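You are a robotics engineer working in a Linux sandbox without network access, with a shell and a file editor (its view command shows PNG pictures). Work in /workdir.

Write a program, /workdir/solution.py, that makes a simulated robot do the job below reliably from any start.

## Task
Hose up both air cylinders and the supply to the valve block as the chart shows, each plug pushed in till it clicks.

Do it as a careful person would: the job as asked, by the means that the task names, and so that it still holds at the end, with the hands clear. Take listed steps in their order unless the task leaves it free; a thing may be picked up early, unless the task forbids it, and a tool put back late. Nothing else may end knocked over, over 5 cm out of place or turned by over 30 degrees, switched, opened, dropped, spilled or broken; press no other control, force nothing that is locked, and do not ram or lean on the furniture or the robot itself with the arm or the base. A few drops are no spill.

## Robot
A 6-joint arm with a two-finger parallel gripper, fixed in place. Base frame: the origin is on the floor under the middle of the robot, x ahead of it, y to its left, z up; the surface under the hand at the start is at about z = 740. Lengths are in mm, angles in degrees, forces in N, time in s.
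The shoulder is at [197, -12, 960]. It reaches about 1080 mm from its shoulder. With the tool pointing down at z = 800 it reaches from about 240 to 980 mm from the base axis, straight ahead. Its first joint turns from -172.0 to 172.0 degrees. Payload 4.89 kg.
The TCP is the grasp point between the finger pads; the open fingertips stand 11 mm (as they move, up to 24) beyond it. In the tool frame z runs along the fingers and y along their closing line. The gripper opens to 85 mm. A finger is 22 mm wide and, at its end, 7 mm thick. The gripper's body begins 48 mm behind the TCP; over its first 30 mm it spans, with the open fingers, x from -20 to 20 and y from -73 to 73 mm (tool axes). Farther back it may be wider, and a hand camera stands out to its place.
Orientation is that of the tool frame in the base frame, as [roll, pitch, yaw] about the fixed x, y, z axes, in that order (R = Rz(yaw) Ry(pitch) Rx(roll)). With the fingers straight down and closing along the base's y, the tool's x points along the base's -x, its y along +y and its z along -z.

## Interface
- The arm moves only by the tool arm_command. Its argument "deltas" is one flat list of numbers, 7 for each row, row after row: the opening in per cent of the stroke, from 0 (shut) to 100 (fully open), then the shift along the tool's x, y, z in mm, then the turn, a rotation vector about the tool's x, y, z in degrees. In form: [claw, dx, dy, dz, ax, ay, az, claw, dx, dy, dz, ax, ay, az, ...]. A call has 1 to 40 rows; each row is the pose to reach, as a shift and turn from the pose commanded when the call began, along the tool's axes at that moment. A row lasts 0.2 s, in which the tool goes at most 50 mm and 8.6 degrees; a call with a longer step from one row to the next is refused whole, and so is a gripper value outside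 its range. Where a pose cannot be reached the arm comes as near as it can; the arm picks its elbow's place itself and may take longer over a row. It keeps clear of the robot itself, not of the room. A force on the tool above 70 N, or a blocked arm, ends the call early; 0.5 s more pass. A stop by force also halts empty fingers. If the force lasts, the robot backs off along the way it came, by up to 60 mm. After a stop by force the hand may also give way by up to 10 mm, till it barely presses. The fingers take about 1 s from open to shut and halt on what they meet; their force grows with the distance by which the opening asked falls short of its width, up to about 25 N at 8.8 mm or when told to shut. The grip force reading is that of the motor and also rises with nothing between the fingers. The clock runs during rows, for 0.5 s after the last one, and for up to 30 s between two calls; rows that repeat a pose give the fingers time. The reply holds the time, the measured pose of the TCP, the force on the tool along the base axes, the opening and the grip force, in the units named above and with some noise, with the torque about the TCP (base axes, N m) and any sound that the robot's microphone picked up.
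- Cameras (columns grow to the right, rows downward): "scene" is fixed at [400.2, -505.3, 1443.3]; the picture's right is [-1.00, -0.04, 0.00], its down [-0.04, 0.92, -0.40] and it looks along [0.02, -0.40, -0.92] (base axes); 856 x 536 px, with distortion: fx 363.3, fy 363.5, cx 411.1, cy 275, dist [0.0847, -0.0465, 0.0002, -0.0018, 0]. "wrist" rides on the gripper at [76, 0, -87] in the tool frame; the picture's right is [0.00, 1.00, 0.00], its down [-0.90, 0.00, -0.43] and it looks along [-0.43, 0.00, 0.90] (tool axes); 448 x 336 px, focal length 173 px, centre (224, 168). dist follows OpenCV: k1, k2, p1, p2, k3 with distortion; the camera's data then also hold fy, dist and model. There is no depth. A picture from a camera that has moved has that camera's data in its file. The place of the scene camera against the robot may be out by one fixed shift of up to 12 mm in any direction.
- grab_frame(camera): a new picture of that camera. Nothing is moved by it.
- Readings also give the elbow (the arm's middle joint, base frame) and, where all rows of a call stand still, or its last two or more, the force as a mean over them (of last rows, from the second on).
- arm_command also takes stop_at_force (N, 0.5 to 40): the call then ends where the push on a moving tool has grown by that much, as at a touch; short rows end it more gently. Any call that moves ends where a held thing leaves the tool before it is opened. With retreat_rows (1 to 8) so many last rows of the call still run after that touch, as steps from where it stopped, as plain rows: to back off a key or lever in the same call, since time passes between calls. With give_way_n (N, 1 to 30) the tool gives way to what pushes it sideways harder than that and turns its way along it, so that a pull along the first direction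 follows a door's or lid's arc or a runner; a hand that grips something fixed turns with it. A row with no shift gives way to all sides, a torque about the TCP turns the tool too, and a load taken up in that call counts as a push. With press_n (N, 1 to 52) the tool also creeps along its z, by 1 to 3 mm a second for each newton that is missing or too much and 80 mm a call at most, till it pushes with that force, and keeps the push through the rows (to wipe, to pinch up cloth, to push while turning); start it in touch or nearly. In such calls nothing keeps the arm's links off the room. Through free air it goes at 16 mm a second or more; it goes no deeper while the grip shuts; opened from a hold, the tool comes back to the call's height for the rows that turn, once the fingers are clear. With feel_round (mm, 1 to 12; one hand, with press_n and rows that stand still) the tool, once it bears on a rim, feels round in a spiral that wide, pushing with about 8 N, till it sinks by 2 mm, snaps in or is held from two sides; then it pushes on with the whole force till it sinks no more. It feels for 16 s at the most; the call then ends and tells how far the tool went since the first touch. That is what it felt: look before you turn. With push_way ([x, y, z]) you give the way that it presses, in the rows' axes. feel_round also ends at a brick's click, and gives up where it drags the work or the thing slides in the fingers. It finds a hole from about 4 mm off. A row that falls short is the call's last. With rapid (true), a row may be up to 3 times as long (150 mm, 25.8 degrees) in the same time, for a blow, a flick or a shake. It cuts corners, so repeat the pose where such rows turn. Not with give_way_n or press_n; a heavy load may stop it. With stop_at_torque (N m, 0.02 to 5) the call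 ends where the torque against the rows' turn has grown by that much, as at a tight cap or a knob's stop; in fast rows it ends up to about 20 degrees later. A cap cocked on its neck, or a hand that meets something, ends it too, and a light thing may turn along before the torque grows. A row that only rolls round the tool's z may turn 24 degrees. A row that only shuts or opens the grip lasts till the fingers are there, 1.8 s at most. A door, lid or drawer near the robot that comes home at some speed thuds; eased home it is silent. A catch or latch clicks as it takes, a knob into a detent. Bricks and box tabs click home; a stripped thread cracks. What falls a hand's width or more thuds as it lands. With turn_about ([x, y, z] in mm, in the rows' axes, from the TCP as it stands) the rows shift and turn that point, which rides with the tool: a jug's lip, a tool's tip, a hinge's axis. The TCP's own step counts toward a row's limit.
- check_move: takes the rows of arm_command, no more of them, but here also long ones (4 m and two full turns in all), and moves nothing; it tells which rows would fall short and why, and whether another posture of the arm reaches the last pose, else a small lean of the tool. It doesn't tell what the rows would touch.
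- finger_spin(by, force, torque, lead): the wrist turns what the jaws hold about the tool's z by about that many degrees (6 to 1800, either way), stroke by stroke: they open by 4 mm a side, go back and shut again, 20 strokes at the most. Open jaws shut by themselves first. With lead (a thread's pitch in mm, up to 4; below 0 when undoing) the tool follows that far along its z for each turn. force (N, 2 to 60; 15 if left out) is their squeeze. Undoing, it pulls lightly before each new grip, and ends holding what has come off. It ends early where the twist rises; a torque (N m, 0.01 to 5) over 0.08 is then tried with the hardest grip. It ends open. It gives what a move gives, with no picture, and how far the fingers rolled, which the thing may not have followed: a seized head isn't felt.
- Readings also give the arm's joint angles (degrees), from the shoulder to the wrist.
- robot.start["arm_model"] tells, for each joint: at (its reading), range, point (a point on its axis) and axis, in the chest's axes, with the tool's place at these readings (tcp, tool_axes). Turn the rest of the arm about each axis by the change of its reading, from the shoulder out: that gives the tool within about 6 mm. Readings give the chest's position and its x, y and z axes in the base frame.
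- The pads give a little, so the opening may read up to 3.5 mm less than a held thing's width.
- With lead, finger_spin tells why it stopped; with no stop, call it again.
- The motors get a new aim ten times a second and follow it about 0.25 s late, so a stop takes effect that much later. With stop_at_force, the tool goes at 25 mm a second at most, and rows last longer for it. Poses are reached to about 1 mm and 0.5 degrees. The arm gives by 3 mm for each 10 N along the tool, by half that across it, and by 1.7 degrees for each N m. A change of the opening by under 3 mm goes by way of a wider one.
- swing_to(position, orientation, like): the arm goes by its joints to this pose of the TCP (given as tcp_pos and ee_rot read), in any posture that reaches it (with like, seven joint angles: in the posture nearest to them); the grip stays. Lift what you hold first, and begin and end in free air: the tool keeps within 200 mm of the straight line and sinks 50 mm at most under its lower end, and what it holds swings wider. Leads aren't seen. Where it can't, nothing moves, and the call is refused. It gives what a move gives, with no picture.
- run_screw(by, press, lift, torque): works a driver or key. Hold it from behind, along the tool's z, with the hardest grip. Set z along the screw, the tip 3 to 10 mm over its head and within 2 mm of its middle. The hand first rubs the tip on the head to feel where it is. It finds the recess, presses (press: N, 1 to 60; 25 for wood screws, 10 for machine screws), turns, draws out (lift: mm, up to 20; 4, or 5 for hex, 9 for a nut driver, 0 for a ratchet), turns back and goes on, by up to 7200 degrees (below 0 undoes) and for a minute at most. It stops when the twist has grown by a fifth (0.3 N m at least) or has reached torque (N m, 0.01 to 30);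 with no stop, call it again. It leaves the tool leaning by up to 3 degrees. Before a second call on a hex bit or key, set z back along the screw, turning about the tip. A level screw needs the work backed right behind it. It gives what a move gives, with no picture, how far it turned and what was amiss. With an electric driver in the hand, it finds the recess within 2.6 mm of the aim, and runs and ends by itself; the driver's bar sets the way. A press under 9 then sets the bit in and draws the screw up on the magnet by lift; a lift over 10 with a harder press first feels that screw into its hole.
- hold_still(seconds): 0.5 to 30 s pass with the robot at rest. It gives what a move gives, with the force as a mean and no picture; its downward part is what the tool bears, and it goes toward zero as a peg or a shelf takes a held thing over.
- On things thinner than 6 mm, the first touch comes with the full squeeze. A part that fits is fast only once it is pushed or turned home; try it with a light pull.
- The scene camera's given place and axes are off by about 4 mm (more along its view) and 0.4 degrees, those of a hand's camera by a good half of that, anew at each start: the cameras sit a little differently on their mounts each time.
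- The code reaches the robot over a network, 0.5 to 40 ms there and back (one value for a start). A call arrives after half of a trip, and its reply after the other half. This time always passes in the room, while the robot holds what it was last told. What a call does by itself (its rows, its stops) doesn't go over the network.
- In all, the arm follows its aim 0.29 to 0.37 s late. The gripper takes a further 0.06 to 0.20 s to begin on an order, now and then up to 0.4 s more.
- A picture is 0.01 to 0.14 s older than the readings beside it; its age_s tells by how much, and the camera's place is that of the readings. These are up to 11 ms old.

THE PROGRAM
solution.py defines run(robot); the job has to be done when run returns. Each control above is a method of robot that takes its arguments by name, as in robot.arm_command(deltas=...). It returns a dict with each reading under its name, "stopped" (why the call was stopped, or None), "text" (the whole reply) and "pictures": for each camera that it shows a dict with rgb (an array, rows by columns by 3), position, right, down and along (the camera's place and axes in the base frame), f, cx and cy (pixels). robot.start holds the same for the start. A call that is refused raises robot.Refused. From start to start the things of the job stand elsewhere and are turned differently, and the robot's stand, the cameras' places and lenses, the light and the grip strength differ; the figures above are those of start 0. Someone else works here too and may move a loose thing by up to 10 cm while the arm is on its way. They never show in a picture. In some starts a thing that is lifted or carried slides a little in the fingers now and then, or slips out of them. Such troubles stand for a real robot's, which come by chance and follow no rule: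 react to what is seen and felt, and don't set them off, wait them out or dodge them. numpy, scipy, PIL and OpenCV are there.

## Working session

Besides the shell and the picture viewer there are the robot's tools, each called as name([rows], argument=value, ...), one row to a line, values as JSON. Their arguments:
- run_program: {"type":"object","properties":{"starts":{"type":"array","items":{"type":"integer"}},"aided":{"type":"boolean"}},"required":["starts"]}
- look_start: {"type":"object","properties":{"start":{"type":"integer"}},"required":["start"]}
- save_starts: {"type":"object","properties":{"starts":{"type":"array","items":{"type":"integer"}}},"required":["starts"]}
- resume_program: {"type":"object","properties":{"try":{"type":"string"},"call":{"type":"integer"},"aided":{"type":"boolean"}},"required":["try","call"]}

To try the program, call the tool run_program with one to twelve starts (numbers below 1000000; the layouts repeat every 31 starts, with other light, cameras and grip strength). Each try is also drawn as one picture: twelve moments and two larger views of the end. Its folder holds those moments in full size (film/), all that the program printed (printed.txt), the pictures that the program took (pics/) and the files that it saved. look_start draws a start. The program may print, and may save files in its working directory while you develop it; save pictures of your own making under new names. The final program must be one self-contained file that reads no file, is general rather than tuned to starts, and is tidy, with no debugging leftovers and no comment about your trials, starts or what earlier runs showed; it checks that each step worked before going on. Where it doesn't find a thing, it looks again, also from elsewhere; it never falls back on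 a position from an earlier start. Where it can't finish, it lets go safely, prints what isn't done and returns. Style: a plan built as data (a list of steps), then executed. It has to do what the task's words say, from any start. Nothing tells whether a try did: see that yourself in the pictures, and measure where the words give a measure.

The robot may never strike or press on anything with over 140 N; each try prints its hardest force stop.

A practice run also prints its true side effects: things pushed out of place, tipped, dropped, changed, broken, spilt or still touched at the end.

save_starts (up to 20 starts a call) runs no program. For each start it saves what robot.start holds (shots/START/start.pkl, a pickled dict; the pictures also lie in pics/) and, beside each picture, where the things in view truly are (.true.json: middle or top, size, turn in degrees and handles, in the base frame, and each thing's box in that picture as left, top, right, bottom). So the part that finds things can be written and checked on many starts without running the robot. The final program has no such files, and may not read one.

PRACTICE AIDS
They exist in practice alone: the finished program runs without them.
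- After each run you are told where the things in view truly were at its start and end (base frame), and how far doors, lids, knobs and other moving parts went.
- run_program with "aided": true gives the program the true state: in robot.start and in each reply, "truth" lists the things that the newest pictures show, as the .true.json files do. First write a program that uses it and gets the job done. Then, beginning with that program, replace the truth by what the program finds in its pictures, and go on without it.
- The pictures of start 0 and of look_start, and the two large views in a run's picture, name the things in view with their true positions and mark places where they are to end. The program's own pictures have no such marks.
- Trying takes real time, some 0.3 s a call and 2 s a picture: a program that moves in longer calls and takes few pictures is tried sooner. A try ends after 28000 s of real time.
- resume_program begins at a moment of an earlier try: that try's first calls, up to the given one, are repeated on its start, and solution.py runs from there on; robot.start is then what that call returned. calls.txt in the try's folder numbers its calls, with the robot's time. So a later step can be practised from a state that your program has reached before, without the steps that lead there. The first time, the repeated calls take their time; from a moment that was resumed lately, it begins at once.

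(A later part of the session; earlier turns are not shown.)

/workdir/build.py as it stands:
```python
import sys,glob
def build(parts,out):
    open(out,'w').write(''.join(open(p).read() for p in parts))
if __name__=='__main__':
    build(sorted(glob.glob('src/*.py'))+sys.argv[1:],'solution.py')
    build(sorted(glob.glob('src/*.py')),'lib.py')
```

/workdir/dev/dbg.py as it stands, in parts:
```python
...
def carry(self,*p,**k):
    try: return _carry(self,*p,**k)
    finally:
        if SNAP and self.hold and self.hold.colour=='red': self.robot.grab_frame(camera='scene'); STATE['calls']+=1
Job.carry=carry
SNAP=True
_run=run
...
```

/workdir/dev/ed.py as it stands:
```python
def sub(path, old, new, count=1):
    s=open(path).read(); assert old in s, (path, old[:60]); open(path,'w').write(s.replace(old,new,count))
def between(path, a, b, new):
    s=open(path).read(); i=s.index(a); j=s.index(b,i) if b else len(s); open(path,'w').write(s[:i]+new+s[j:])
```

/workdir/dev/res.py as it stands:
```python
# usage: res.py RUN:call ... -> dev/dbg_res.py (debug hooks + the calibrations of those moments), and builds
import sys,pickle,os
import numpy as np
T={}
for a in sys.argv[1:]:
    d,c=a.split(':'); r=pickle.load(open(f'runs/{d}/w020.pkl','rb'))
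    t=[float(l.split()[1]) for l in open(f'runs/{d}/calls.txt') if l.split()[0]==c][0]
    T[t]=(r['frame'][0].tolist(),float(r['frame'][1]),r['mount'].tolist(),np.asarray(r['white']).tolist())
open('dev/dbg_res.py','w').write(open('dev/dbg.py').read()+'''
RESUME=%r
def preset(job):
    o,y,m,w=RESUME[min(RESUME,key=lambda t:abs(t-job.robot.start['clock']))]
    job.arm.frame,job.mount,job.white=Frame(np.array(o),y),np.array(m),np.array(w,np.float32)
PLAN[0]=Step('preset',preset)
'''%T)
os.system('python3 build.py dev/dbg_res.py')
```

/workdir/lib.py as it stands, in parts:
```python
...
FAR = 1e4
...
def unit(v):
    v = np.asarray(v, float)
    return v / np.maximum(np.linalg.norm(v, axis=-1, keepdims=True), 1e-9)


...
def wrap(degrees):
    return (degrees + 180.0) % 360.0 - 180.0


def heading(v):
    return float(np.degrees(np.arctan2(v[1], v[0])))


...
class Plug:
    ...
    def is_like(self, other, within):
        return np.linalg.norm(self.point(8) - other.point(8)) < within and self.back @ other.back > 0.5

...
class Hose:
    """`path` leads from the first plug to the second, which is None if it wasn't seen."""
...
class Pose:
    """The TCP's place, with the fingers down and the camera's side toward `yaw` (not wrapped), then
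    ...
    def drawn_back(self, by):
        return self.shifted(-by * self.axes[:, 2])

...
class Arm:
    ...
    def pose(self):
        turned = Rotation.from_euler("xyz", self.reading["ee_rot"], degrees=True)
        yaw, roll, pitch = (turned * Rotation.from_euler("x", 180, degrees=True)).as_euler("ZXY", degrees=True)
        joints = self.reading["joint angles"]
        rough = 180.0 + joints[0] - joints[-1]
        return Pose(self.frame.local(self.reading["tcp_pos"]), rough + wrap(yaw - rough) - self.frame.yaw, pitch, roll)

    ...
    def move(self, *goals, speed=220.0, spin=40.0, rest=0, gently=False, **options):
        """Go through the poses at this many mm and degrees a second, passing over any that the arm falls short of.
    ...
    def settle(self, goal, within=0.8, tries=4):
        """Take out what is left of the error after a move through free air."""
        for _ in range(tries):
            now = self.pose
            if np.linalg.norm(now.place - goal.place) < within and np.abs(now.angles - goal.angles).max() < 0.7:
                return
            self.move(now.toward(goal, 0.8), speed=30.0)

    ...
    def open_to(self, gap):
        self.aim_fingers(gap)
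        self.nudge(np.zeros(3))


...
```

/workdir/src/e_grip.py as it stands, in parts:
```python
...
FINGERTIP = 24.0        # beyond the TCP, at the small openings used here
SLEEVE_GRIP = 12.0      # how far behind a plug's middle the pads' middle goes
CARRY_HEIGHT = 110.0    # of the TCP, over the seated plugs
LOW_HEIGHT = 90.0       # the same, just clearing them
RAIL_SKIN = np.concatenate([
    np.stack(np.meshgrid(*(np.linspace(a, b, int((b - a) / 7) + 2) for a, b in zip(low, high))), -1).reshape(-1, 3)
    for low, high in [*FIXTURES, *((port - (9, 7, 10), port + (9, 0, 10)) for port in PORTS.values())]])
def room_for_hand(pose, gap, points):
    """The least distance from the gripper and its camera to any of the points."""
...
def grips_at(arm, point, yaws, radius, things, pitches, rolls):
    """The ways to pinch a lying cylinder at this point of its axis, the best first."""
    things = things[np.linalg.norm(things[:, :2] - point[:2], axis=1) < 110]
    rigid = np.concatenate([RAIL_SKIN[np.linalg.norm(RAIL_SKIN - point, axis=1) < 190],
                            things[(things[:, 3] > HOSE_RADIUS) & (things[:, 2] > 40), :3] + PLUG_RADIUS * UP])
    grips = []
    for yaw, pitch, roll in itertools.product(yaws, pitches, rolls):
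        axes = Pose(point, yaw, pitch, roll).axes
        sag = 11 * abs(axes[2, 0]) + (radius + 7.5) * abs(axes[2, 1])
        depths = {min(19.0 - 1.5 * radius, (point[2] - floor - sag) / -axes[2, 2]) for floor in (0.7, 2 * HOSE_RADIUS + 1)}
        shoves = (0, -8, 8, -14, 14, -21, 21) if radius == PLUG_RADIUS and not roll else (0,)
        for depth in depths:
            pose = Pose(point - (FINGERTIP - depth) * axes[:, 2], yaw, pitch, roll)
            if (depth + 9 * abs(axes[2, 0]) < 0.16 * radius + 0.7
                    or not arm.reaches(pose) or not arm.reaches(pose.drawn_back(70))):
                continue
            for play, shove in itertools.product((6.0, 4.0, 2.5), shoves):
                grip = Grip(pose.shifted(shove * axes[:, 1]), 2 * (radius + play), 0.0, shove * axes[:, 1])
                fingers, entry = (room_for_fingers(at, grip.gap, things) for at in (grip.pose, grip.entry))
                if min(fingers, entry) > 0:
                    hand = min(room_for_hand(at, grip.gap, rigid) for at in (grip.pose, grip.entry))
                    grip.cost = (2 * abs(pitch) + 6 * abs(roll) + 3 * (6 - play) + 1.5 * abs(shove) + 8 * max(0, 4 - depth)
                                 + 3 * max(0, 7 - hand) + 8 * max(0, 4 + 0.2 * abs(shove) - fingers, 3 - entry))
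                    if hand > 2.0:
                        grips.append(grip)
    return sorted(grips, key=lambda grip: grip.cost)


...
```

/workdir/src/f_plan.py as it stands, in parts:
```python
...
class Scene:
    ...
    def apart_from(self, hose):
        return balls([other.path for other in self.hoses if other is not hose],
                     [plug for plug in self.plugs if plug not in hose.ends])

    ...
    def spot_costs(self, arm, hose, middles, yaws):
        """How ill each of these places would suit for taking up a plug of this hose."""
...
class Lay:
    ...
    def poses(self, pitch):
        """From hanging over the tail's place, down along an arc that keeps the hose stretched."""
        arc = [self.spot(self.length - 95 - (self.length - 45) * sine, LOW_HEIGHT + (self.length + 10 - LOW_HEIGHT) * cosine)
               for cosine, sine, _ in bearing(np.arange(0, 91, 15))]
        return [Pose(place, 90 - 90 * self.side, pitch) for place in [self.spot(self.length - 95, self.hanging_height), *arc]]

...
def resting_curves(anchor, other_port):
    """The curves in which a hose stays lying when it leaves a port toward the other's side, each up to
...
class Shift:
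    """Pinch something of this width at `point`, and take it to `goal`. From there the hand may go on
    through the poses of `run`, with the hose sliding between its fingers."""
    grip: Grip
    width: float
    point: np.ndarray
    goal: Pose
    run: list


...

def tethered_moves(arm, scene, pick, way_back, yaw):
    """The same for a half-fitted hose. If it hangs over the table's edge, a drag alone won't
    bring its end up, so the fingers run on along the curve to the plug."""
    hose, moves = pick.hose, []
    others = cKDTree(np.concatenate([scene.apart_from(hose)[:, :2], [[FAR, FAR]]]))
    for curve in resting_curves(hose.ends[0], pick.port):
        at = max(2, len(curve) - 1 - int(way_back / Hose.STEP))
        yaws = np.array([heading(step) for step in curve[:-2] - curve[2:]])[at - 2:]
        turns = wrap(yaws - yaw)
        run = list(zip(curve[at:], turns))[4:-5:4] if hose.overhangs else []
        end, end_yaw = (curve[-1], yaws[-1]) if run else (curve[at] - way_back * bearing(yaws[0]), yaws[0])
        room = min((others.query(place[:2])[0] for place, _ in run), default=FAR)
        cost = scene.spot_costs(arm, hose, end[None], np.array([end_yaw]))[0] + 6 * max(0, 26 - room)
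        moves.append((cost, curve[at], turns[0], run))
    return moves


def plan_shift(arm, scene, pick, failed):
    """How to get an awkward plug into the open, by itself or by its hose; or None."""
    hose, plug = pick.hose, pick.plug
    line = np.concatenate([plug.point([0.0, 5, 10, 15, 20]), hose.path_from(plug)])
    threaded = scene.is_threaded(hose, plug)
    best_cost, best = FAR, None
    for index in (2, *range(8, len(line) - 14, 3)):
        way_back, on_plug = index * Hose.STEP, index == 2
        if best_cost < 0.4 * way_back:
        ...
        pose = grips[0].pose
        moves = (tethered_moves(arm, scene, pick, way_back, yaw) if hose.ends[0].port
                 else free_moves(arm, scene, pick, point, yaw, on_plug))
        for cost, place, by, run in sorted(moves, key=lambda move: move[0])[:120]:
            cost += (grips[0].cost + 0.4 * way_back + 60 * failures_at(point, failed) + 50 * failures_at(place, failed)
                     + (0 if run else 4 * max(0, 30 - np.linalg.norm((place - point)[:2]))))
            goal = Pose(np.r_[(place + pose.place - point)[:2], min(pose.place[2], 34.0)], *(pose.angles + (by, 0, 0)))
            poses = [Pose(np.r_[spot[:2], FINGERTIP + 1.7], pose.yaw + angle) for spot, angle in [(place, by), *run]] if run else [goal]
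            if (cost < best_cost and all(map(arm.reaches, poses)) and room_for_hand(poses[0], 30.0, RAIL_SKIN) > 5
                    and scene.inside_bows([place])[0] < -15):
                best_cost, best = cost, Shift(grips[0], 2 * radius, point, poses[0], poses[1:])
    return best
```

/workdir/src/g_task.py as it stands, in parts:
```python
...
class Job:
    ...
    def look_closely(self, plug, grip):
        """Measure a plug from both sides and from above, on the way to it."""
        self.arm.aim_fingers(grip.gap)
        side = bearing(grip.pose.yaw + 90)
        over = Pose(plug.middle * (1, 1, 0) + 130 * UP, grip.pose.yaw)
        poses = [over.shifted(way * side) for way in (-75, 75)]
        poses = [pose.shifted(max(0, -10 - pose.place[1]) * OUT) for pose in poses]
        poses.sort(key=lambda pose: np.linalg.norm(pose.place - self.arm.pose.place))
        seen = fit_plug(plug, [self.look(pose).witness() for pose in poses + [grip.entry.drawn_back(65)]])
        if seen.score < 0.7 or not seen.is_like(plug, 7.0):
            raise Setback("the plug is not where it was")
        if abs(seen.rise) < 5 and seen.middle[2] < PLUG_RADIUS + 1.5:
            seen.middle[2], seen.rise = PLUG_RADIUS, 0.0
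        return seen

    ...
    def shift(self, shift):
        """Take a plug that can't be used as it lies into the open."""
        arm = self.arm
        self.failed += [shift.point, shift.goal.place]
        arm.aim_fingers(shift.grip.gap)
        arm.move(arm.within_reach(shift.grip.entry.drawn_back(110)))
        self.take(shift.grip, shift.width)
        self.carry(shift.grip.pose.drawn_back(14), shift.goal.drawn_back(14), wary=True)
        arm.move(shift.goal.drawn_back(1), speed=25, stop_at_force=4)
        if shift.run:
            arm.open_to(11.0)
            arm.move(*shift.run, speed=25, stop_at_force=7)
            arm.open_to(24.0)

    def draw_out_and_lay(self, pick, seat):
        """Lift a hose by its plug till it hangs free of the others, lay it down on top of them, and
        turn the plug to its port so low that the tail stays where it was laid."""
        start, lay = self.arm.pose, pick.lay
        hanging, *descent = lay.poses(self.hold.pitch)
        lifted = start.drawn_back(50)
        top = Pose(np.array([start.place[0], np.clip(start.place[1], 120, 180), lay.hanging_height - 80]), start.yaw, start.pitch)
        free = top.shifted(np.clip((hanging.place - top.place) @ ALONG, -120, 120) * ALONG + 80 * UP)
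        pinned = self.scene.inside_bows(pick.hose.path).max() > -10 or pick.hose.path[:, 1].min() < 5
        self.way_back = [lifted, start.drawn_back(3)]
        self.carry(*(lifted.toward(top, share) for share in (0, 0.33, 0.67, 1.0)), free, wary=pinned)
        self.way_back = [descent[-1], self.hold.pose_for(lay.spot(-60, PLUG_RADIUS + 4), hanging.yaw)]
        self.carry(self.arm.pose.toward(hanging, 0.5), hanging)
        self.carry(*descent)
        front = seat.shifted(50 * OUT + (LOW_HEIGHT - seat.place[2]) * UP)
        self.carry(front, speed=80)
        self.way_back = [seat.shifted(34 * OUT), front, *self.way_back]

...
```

```bash
cd /workdir && cat > /tmp/e.py <<'E'
import sys; sys.path.insert(0,'dev')
from ed import *
sub('src/g_task.py','not seen.is_like(plug, 7.0)','not seen.is_like(plug, 14.0)')
sub('src/e_grip.py','itertools.product((6.0, 4.0, 2.5), shoves)','itertools.product((12.0, 6.0, 4.0, 2.5), shoves)')
sub('src/e_grip.py','''grip.cost = (2 * abs(pitch) + 6 * abs(roll) + 3 * (6 - play) + 1.5 * abs(shove) + 8 * max(0, 4 - depth)
''','''grip.cost = (2 * abs(pitch) + 6 * abs(roll) + 3 * max(0, 6 - play) + 1.5 * abs(shove) + 8 * max(0, 4 - depth)
''')
between('src/g_task.py','        if shift.run:','    def draw_out_and_lay','''        if shift.run:
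            *run, end = shift.run
            arm.open_to(RUNNING_GAP)
            arm.move(*run, speed=25, stop_at_force=12)
            arm.settle(Pose(np.r_[arm.pose.place[:2], FINGERTIP + 0.7], arm.pose.yaw), tries=2)
            arm.open_to(0.0)
            self.carry(arm.pose.drawn_back(30), end.drawn_back(30), end.drawn_back(2), wary=True)

''')
sub('src/e_grip.py','CARRY_HEIGHT =','RUNNING_GAP = 30.0      # lets a bent hose slide between the fingers\nCARRY_HEIGHT =')
between('src/f_plan.py','def tethered_moves','def plan_shift','''def tethered_moves(arm, scene, pick, way_back, yaw):
    """The same for a half-fitted hose. If it hangs over the table's edge, a drag alone won't bring its
    end up, so the fingers run on along the curve, turned halfway to the line in which the hose is drawn."""
    hose, moves = pick.hose, []
    others = cKDTree(np.concatenate([scene.apart_from(hose)[:, :2], [[FAR, FAR]]]))
    for curve in resting_curves(hose.ends[0], pick.port):
        at = max(2, len(curve) - 1 - int(way_back / Hose.STEP))
        backs = unit(curve[:-2] - curve[2:])[at - 2:]
        stops = [(place, back + unit(curve[6] - place)) for place, back in zip(curve[at:], backs)][:-6:4]
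        reeled = hose.overhangs and len(stops) > 1
        stops = stops + [(curve[-12], backs[-1])] if reeled else [(curve[at], backs[0])]
        first, *run = ((place, wrap(heading(back) - yaw)) for place, back in stops)
        end, back = (curve[-1], backs[-1]) if reeled else (curve[at] - way_back * backs[0], backs[0])
        room = min((others.query(place[:2])[0] for place, _ in run), default=FAR)
        moves.append((scene.spot_costs(arm, hose, end[None], np.array([heading(back)]))[0] + 6 * max(0, 28 - room), *first, run))
    return moves


''')
sub('src/f_plan.py','''through the poses of `run`, with the hose sliding between its fingers."""''','''through the poses of `run` with the hose sliding between its fingers, and pinch it anew for the last one."""''')
sub('src/f_plan.py','room_for_hand(poses[0], 30.0, RAIL_SKIN)','room_for_hand(poses[0], RUNNING_GAP, RAIL_SKIN)')
sub('dev/dbg.py','SNAP=True','SNAP=False')
E
python3 /tmp/e.py; python3 dev/res.py 012_start128:430 012_start131:672; cat dev/t6.py; python3 dev/t6.py 017_start128:1 017_start128:15
```

```text
from load import *
for a in sys.argv[1:]:
    d,n=a.split(':'); t=time.time(); job,sc,V=replay('runs/'+d,int(n)); t1=time.time()
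    link=next(filter(None,(next_link(job.arm,sc,c) for c in COLOURS)))
    pick=(pick_second_end if sc.fitted[link] else pick_first_end)(job.arm,sc,link,[np.zeros(3)])
    print(a,link,fmt(pick),'t %.1f %.1f'%(t1-t,time.time()-t1))
    if pick and not pick.grip: t=time.time(); print('     ',fmt(plan_shift(job.arm,sc,pick,[])),'t %.1f'%(time.time()-t))
017_start128:1 the red hose from valve P to supply P Pick(Plug(red [ 339.3  303.5 -335. ] y0 r0.0 s0.00) valve P None lane None) t 4.1 0.0
      Shift(Grip(Pose[345.9 281.1  24.7][96.  0.  0.] gap 30 cost 0 shove 0) w6 to Pose[220.4 220.2  25.7][147.3   0.    0. ] run Pose[-79.  227.   25.7][180.   0.   0.]) t 0.1
017_start128:15 the red hose from valve P to supply P Pick(Plug(red [ 328.   304.5 -325. ] y0 r0.0 s0.00) valve P None lane None) t 4.1 0.0
      Shift(Grip(Pose[331.4 278.3  31.5][96.  0.  0.] gap 30 cost 0 shove 0) w6 to Pose[220.4 220.   25.7][147.3   0.    0. ] run Pose[-79.  226.8  25.7][180.   0.   0.]) t 0.1
```

resume_program(try="012_start128", call=430)

```text
start 128: the program ran to its end; ended at 967 s after 111 calls; force stops 0; side effects: none; picture: runs/018_start128/film.png
truly, at the start (base frame, mm): red air hose middle [496.0, -418.0, 743.0]; red hose plug middle [809.0, -452.0, 747.0], turned -5.0 degrees; red hose plug middle [183.0, -385.0, 747.0], turned 0.0 degrees; yellow air hose middle [540.0, -397.0, 746.0]; yellow hose plug middle [770.0, -387.0, 747.0], turned 5.0 degrees; yellow hose plug middle [313.0, -429.0, 748.0], turned -166.0 degrees; yellow air hose middle [547.0, -491.0, 744.0]; yellow hose plug middle [776.0, -517.0, 747.0], turned -2.0 degrees; yellow hose plug middle [319.0, -466.0, 747.0], turned -4.0 degrees; blue air hose middle [730.0,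 -482.0, 744.0]; blue hose plug middle [888.0, -508.0, 747.0], turned -10.0 degrees; blue hose plug middle [573.0, -457.0, 747.0], turned -8.0 degrees; blue air hose middle [393.0, -522.0, 744.0]; blue hose plug middle [553.0, -512.0, 747.0], turned 2.0 degrees; blue hose plug middle [234.0, -531.0, 747.0], turned 5.0 degrees
truly, at the end (base frame, mm): red air hose middle [727.0, -428.0, 761.0]; red hose plug middle [550.0, -568.0, 787.0], turned -180.0 degrees; red hose plug middle [909.0, -568.0, 787.0], turned -179.0 degrees; yellow air hose middle [687.0, -455.0, 766.0]; yellow hose plug middle [788.0, -568.0, 787.0], turned -1.0 degrees; yellow hose plug middle [584.0, -568.0, 787.0], turned 6.0 degrees; yellow air hose middle [414.0, -456.0, 765.0]; yellow hose plug middle [516.0, -568.0, 787.0], turned -171.0 degrees; yellow hose plug middle [312.0, -568.0, 787.0], turned 80.0 degrees; blue air hose middle [657.0, -479.0, 779.0]; blue hose plug middle [692.0, -567.0, 787.0], turned 178.0 degrees; blue hose plug middle [618.0, -567.0, 787.0], turned 170.0 degrees; blue air hose middle [447.0, -480.0, 779.0]; blue hose plug middle [482.0, -567.0, 787.0], turned -173.0 degrees; blue hose plug middle [408.0, -568.0, 787.0], turned -112.0 degrees
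All five hoses are plugged in at both ends.
wall 294 cpu 34 pics 40 ['r:no plug of that hose is ', 'shift']
```

resume_program(try="012_start131", call=672)

```text
start 131: the program ran to its end; ended at 1297 s after 118 calls; force stops 0; side effects: none; picture: runs/019_start131/film.png
truly, at the start (base frame, mm): red air hose middle [363.0, -345.0, 745.0]; red hose plug middle [671.0, -399.0, 747.0], turned -164.0 degrees; red hose plug middle [54.0, -354.0, 747.0], turned 23.0 degrees; yellow air hose middle [467.0, -371.0, 744.0]; yellow hose plug middle [695.0, -338.0, 747.0], turned 3.0 degrees; yellow hose plug middle [240.0, -404.0, 747.0], turned 6.0 degrees; yellow air hose middle [285.0, -482.0, 744.0]; yellow hose plug middle [515.0, -488.0, 747.0], turned 1.0 degrees; yellow hose plug middle [55.0, -477.0, 747.0], turned 0.0 degrees; blue air hose middle [649.0, -414.0, 744.0]; blue hose plug middle [808.0, -396.0, 747.0], turned 9.0 degrees; blue hose plug middle [490.0, -428.0, 747.0], turned 6.0 degrees; blue air hose middle [185.0, -519.0, 744.0]; blue hose plug middle [344.0, -502.0, 747.0], turned 5.0 degrees; blue hose plug middle [26.0, -535.0, 747.0], turned 6.0 degrees
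truly, at the end (base frame, mm): red air hose middle [628.0, -378.0, 760.0]; red hose plug middle [450.0, -518.0, 787.0], turned -166.0 degrees; red hose plug middle [810.0, -518.0, 787.0], turned 89.0 degrees; yellow air hose middle [314.0, -406.0, 767.0]; yellow hose plug middle [416.0, -518.0, 787.0], turned -1.0 degrees; yellow hose plug middle [212.0, -518.0, 787.0], turned 0.0 degrees; yellow air hose middle [587.0, -405.0, 765.0]; yellow hose plug middle [484.0, -517.0, 787.0], turned -5.0 degrees; yellow hose plug middle [688.0, -518.0, 787.0], turned 20.0 degrees; blue air hose middle [347.0, -429.0, 778.0]; blue hose plug middle [382.0, -517.0, 787.0], turned -175.0 degrees; blue hose plug middle [308.0, -517.0, 787.0], turned 8.0 degrees; blue air hose middle [557.0, -429.0, 778.0]; blue hose plug middle [592.0, -517.0, 787.0], turned -170.0 degrees; blue hose plug middle [518.0, -518.0, 787.0], turned 14.0 degrees
All five hoses are plugged in at both ends.
wall 218 cpu 26 pics 40 ['r:no plug of that hose is ', 'shift']
```

```bash
cd /workdir; for r in 018_start128 019_start131; do sed -n '/^> shift/,/^= pick_second/p' runs/$r/log.txt | cut -c1-190; done
```

```text
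> shift Shift(Grip(Pose[348.3 265.8  24.9][92.9  0.   0. ] gap 30 cost 0 shove 0) w6 to Pose[234.6 215.7  25.7][143.9   0.    0. ] run Pose[-79.  227.   25.7][180.   0.   0.]) [call 36]
    #37 t827 Pose[345.7 267.8 136.6][92.7  1.  -2. ] F [ 0.5 -0.7 -0.2] gap 30.3   
> take Grip(Pose[348.3 265.8  24.9][92.9  0.   0. ] gap 30 cost 0 shove 0) 6.5 [call 37]
    #38 t829 Pose[349.1 265.4  42.1][93.   0.  -0.2] F [ 0.6 -0.8  0.1] gap 30.3   
    #39 t830 Pose[347.9 265.   24.8][93.  -0.2  0.5] F [-0.3  0.4 -0.3] gap 30.3   {'stop_at_force': 6}
    #40 t831 Pose[348.1 266.4  24.9][93.   0.  -0.2] F [ 0.6 -0.6  1.5] gap 30.3   
    #41 t833 Pose[348.2 266.6  24.8][93.   0.  -0.2] F [-0.2  0.1  0. ] gap 4.9   
< take Pose[348.1 266.4  24.9][93.   0.  -0.2] 
    #42 t839 Pose[233.9 215.2  39.3][144.   -0.   -0.2] F [0.1 0.3 0.1] gap 4.9   {'stop_at_force': 7}
    #43 t840 Pose[234.8 215.3  27.1][143.9  -0.2   0.2] F [ 0.8 -0.2  0.5] gap 4.9   {'stop_at_force': 4}
    #44 t842 Pose[234.8 215.4  27.2][143.9  -0.2   0.2] F [0.  0.1 0.1] gap 29.6   
    #45 t850 Pose[ 41.5 226.4  24.5][166.3   0.5   0.1] F [ 2.1 -1.   0. ] gap 29.6   {'stop_at_force': 12}
    #46 t857 Pose[-102.3  226.2   24.8][170.2   0.6   0. ] F [ 5.  -1.5  0.6] gap 29.6   {'stop_at_force': 12}
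    #47 t858 Pose[-102.9  226.1   25.2][170.2   0.4   0.4] F [ 3.7 -0.5 -0.1] gap 5.2   
    #48 t862 Pose[-79.7 226.9  27. ][180.1  -0.1  -0.3] F [ 0.9 -0.3  0.2] gap 5.2   {'stop_at_force': 7}
> let_go [call 48]
    #49 t863 Pose[-79.7 226.9  27.1][180.1  -0.1  -0.3] F [ 0.1 -0.1  0.1] gap 19.9   
    #50 t865 Pose[-80.  227.3 124.9][180.1   0.   -0.3] F [-0.6 -0.3 -0.6] gap 19.9   
> survey [call 50]
< survey None pics 19-27
    [] {'b': 11.7, 'y': 11.4, 'r': 11.2} 10 10.1 9.9 9.5 8.9 10.1 9.4 8.8 9.1 9.4
> plug_in the red hose from valve P to supply P [call 68]
= pick_second_end Pick(Plug(red [-164.1  245.2    8.4] y345 r-2.0 s0.98) valve P Grip(Pose[-152.5  242.2   24.7][-14.6   0.    0. ] gap 39 cost 0 shove 0) lane None)
> shift Shift(Grip(Pose[311.1 274.8  24.7][107.4   0.    0. ] gap 30 cost 0 shove 0) w6 to Pose[220.4 220.1  25.7][147.3   0.    0. ] run Pose[-79.  226.9  25.7][180.   0.   0.]) [call 36]
    #37 t1164 Pose[311.  275.3 136.1][107.6   0.2  -0.1] F [-0.9 -1.   0.8] gap 30.9   
> take Grip(Pose[311.1 274.8  24.7][107.4   0.    0. ] gap 30 cost 0 shove 0) 6.5 [call 37]
    #38 t1166 Pose[308.1 274.4  41. ][107.6   0.    0. ] F [-0.2 -0.4  0.3] gap 30.9   
    #39 t1167 Pose[310.8 274.8  41.9][107.6   0.    0. ] F [-0.1 -0.4  0.1] gap 30.9   
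    #40 t1168 Pose[312.  274.2  24.4][107.1   0.   -0. ] F [ 0.1 -0.   0.2] gap 30.9   {'stop_at_force': 6}
    #41 t1169 Pose[311.2 274.6  24.4][107.1   0.   -0. ] F [-0.1  0.8  0.9] gap 30.9   
    #42 t1170 Pose[311.2 274.5  24.4][107.6   0.    0. ] F [ 0.1 -0.  -0.1] gap 5.0   
< take Pose[311.2 274.6  24.4][107.1   0.   -0. ] 
    #43 t1176 Pose[220.1 221.4  40.1][147.   -0.3  -0.2] F [-0.1  0.8 -0.1] gap 5.0   {'stop_at_force': 7}
    #44 t1177 Pose[219.6 219.7  26.8][147.4   0.2   0.1] F [ 0.5  0.5 -0.1] gap 5.0   {'stop_at_force': 4}
    #45 t1178 Pose[219.7 219.7  26.1][147.4   0.2   0.1] F [0.3 0.1 0.5] gap 30.1   
    #46 t1187 Pose[ 21.5 226.7  27.1][167.1  -0.1   0.2] F [ 2.1 -0.5  0.7] gap 30.1   {'stop_at_force': 12}
    #47 t1192 Pose[-97.7 227.5  27.7][170.   0.   0.] F [ 3.2 -0.8  0.4] gap 29.5   {'stop_at_force': 12}
    #48 t1193 Pose[-98.1 227.4  25. ][170.   0.   0.] F [ 2.9 -0.3 -0.3] gap 29.5   
    #49 t1195 Pose[-98.5 226.8  24.9][170.    0.1   0. ] F [ 2.  -0.4  0.1] gap 5.2   
    #50 t1198 Pose[-79.  227.3  27.9][180.   -0.3   0.1] F [-0.2 -0.3  0.1] gap 5.2   {'stop_at_force': 7}
> let_go [call 50]
    #51 t1200 Pose[-79.  227.3  27.9][180.   -0.3   0.1] F [ 0.2  0.1 -0.2] gap 20.0   
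    #52 t1201 Pose[-78.2 227.3 124.5][180.   -0.3   0.1] F [-0.4 -0.4  0.2] gap 20.0   
> survey [call 52]
< survey None pics 19-27
    [] {'b': 11.5, 'y': 11.8, 'r': 11.1} 10 8.8 9.9 9.5 10.0 9.8 8.9 9.4 9.6 9.4
> plug_in the red hose from valve P to supply P [call 70]
= pick_second_end Pick(Plug(red [-166.8  233.7    7.4] y355 r-1.0 s0.99) valve P Grip(Pose[-154.8  232.5   24.7][-5.5  0.   0. ] gap 39 cost 0 shove 0) lane None)
```

```bash
cd /workdir
python3 build.py dev/dbg.py && ls runs/019_start131 | grep -v pkl
```

```text
calls.txt
film
film.png
log.txt
pics
printed.txt
solution.py
```

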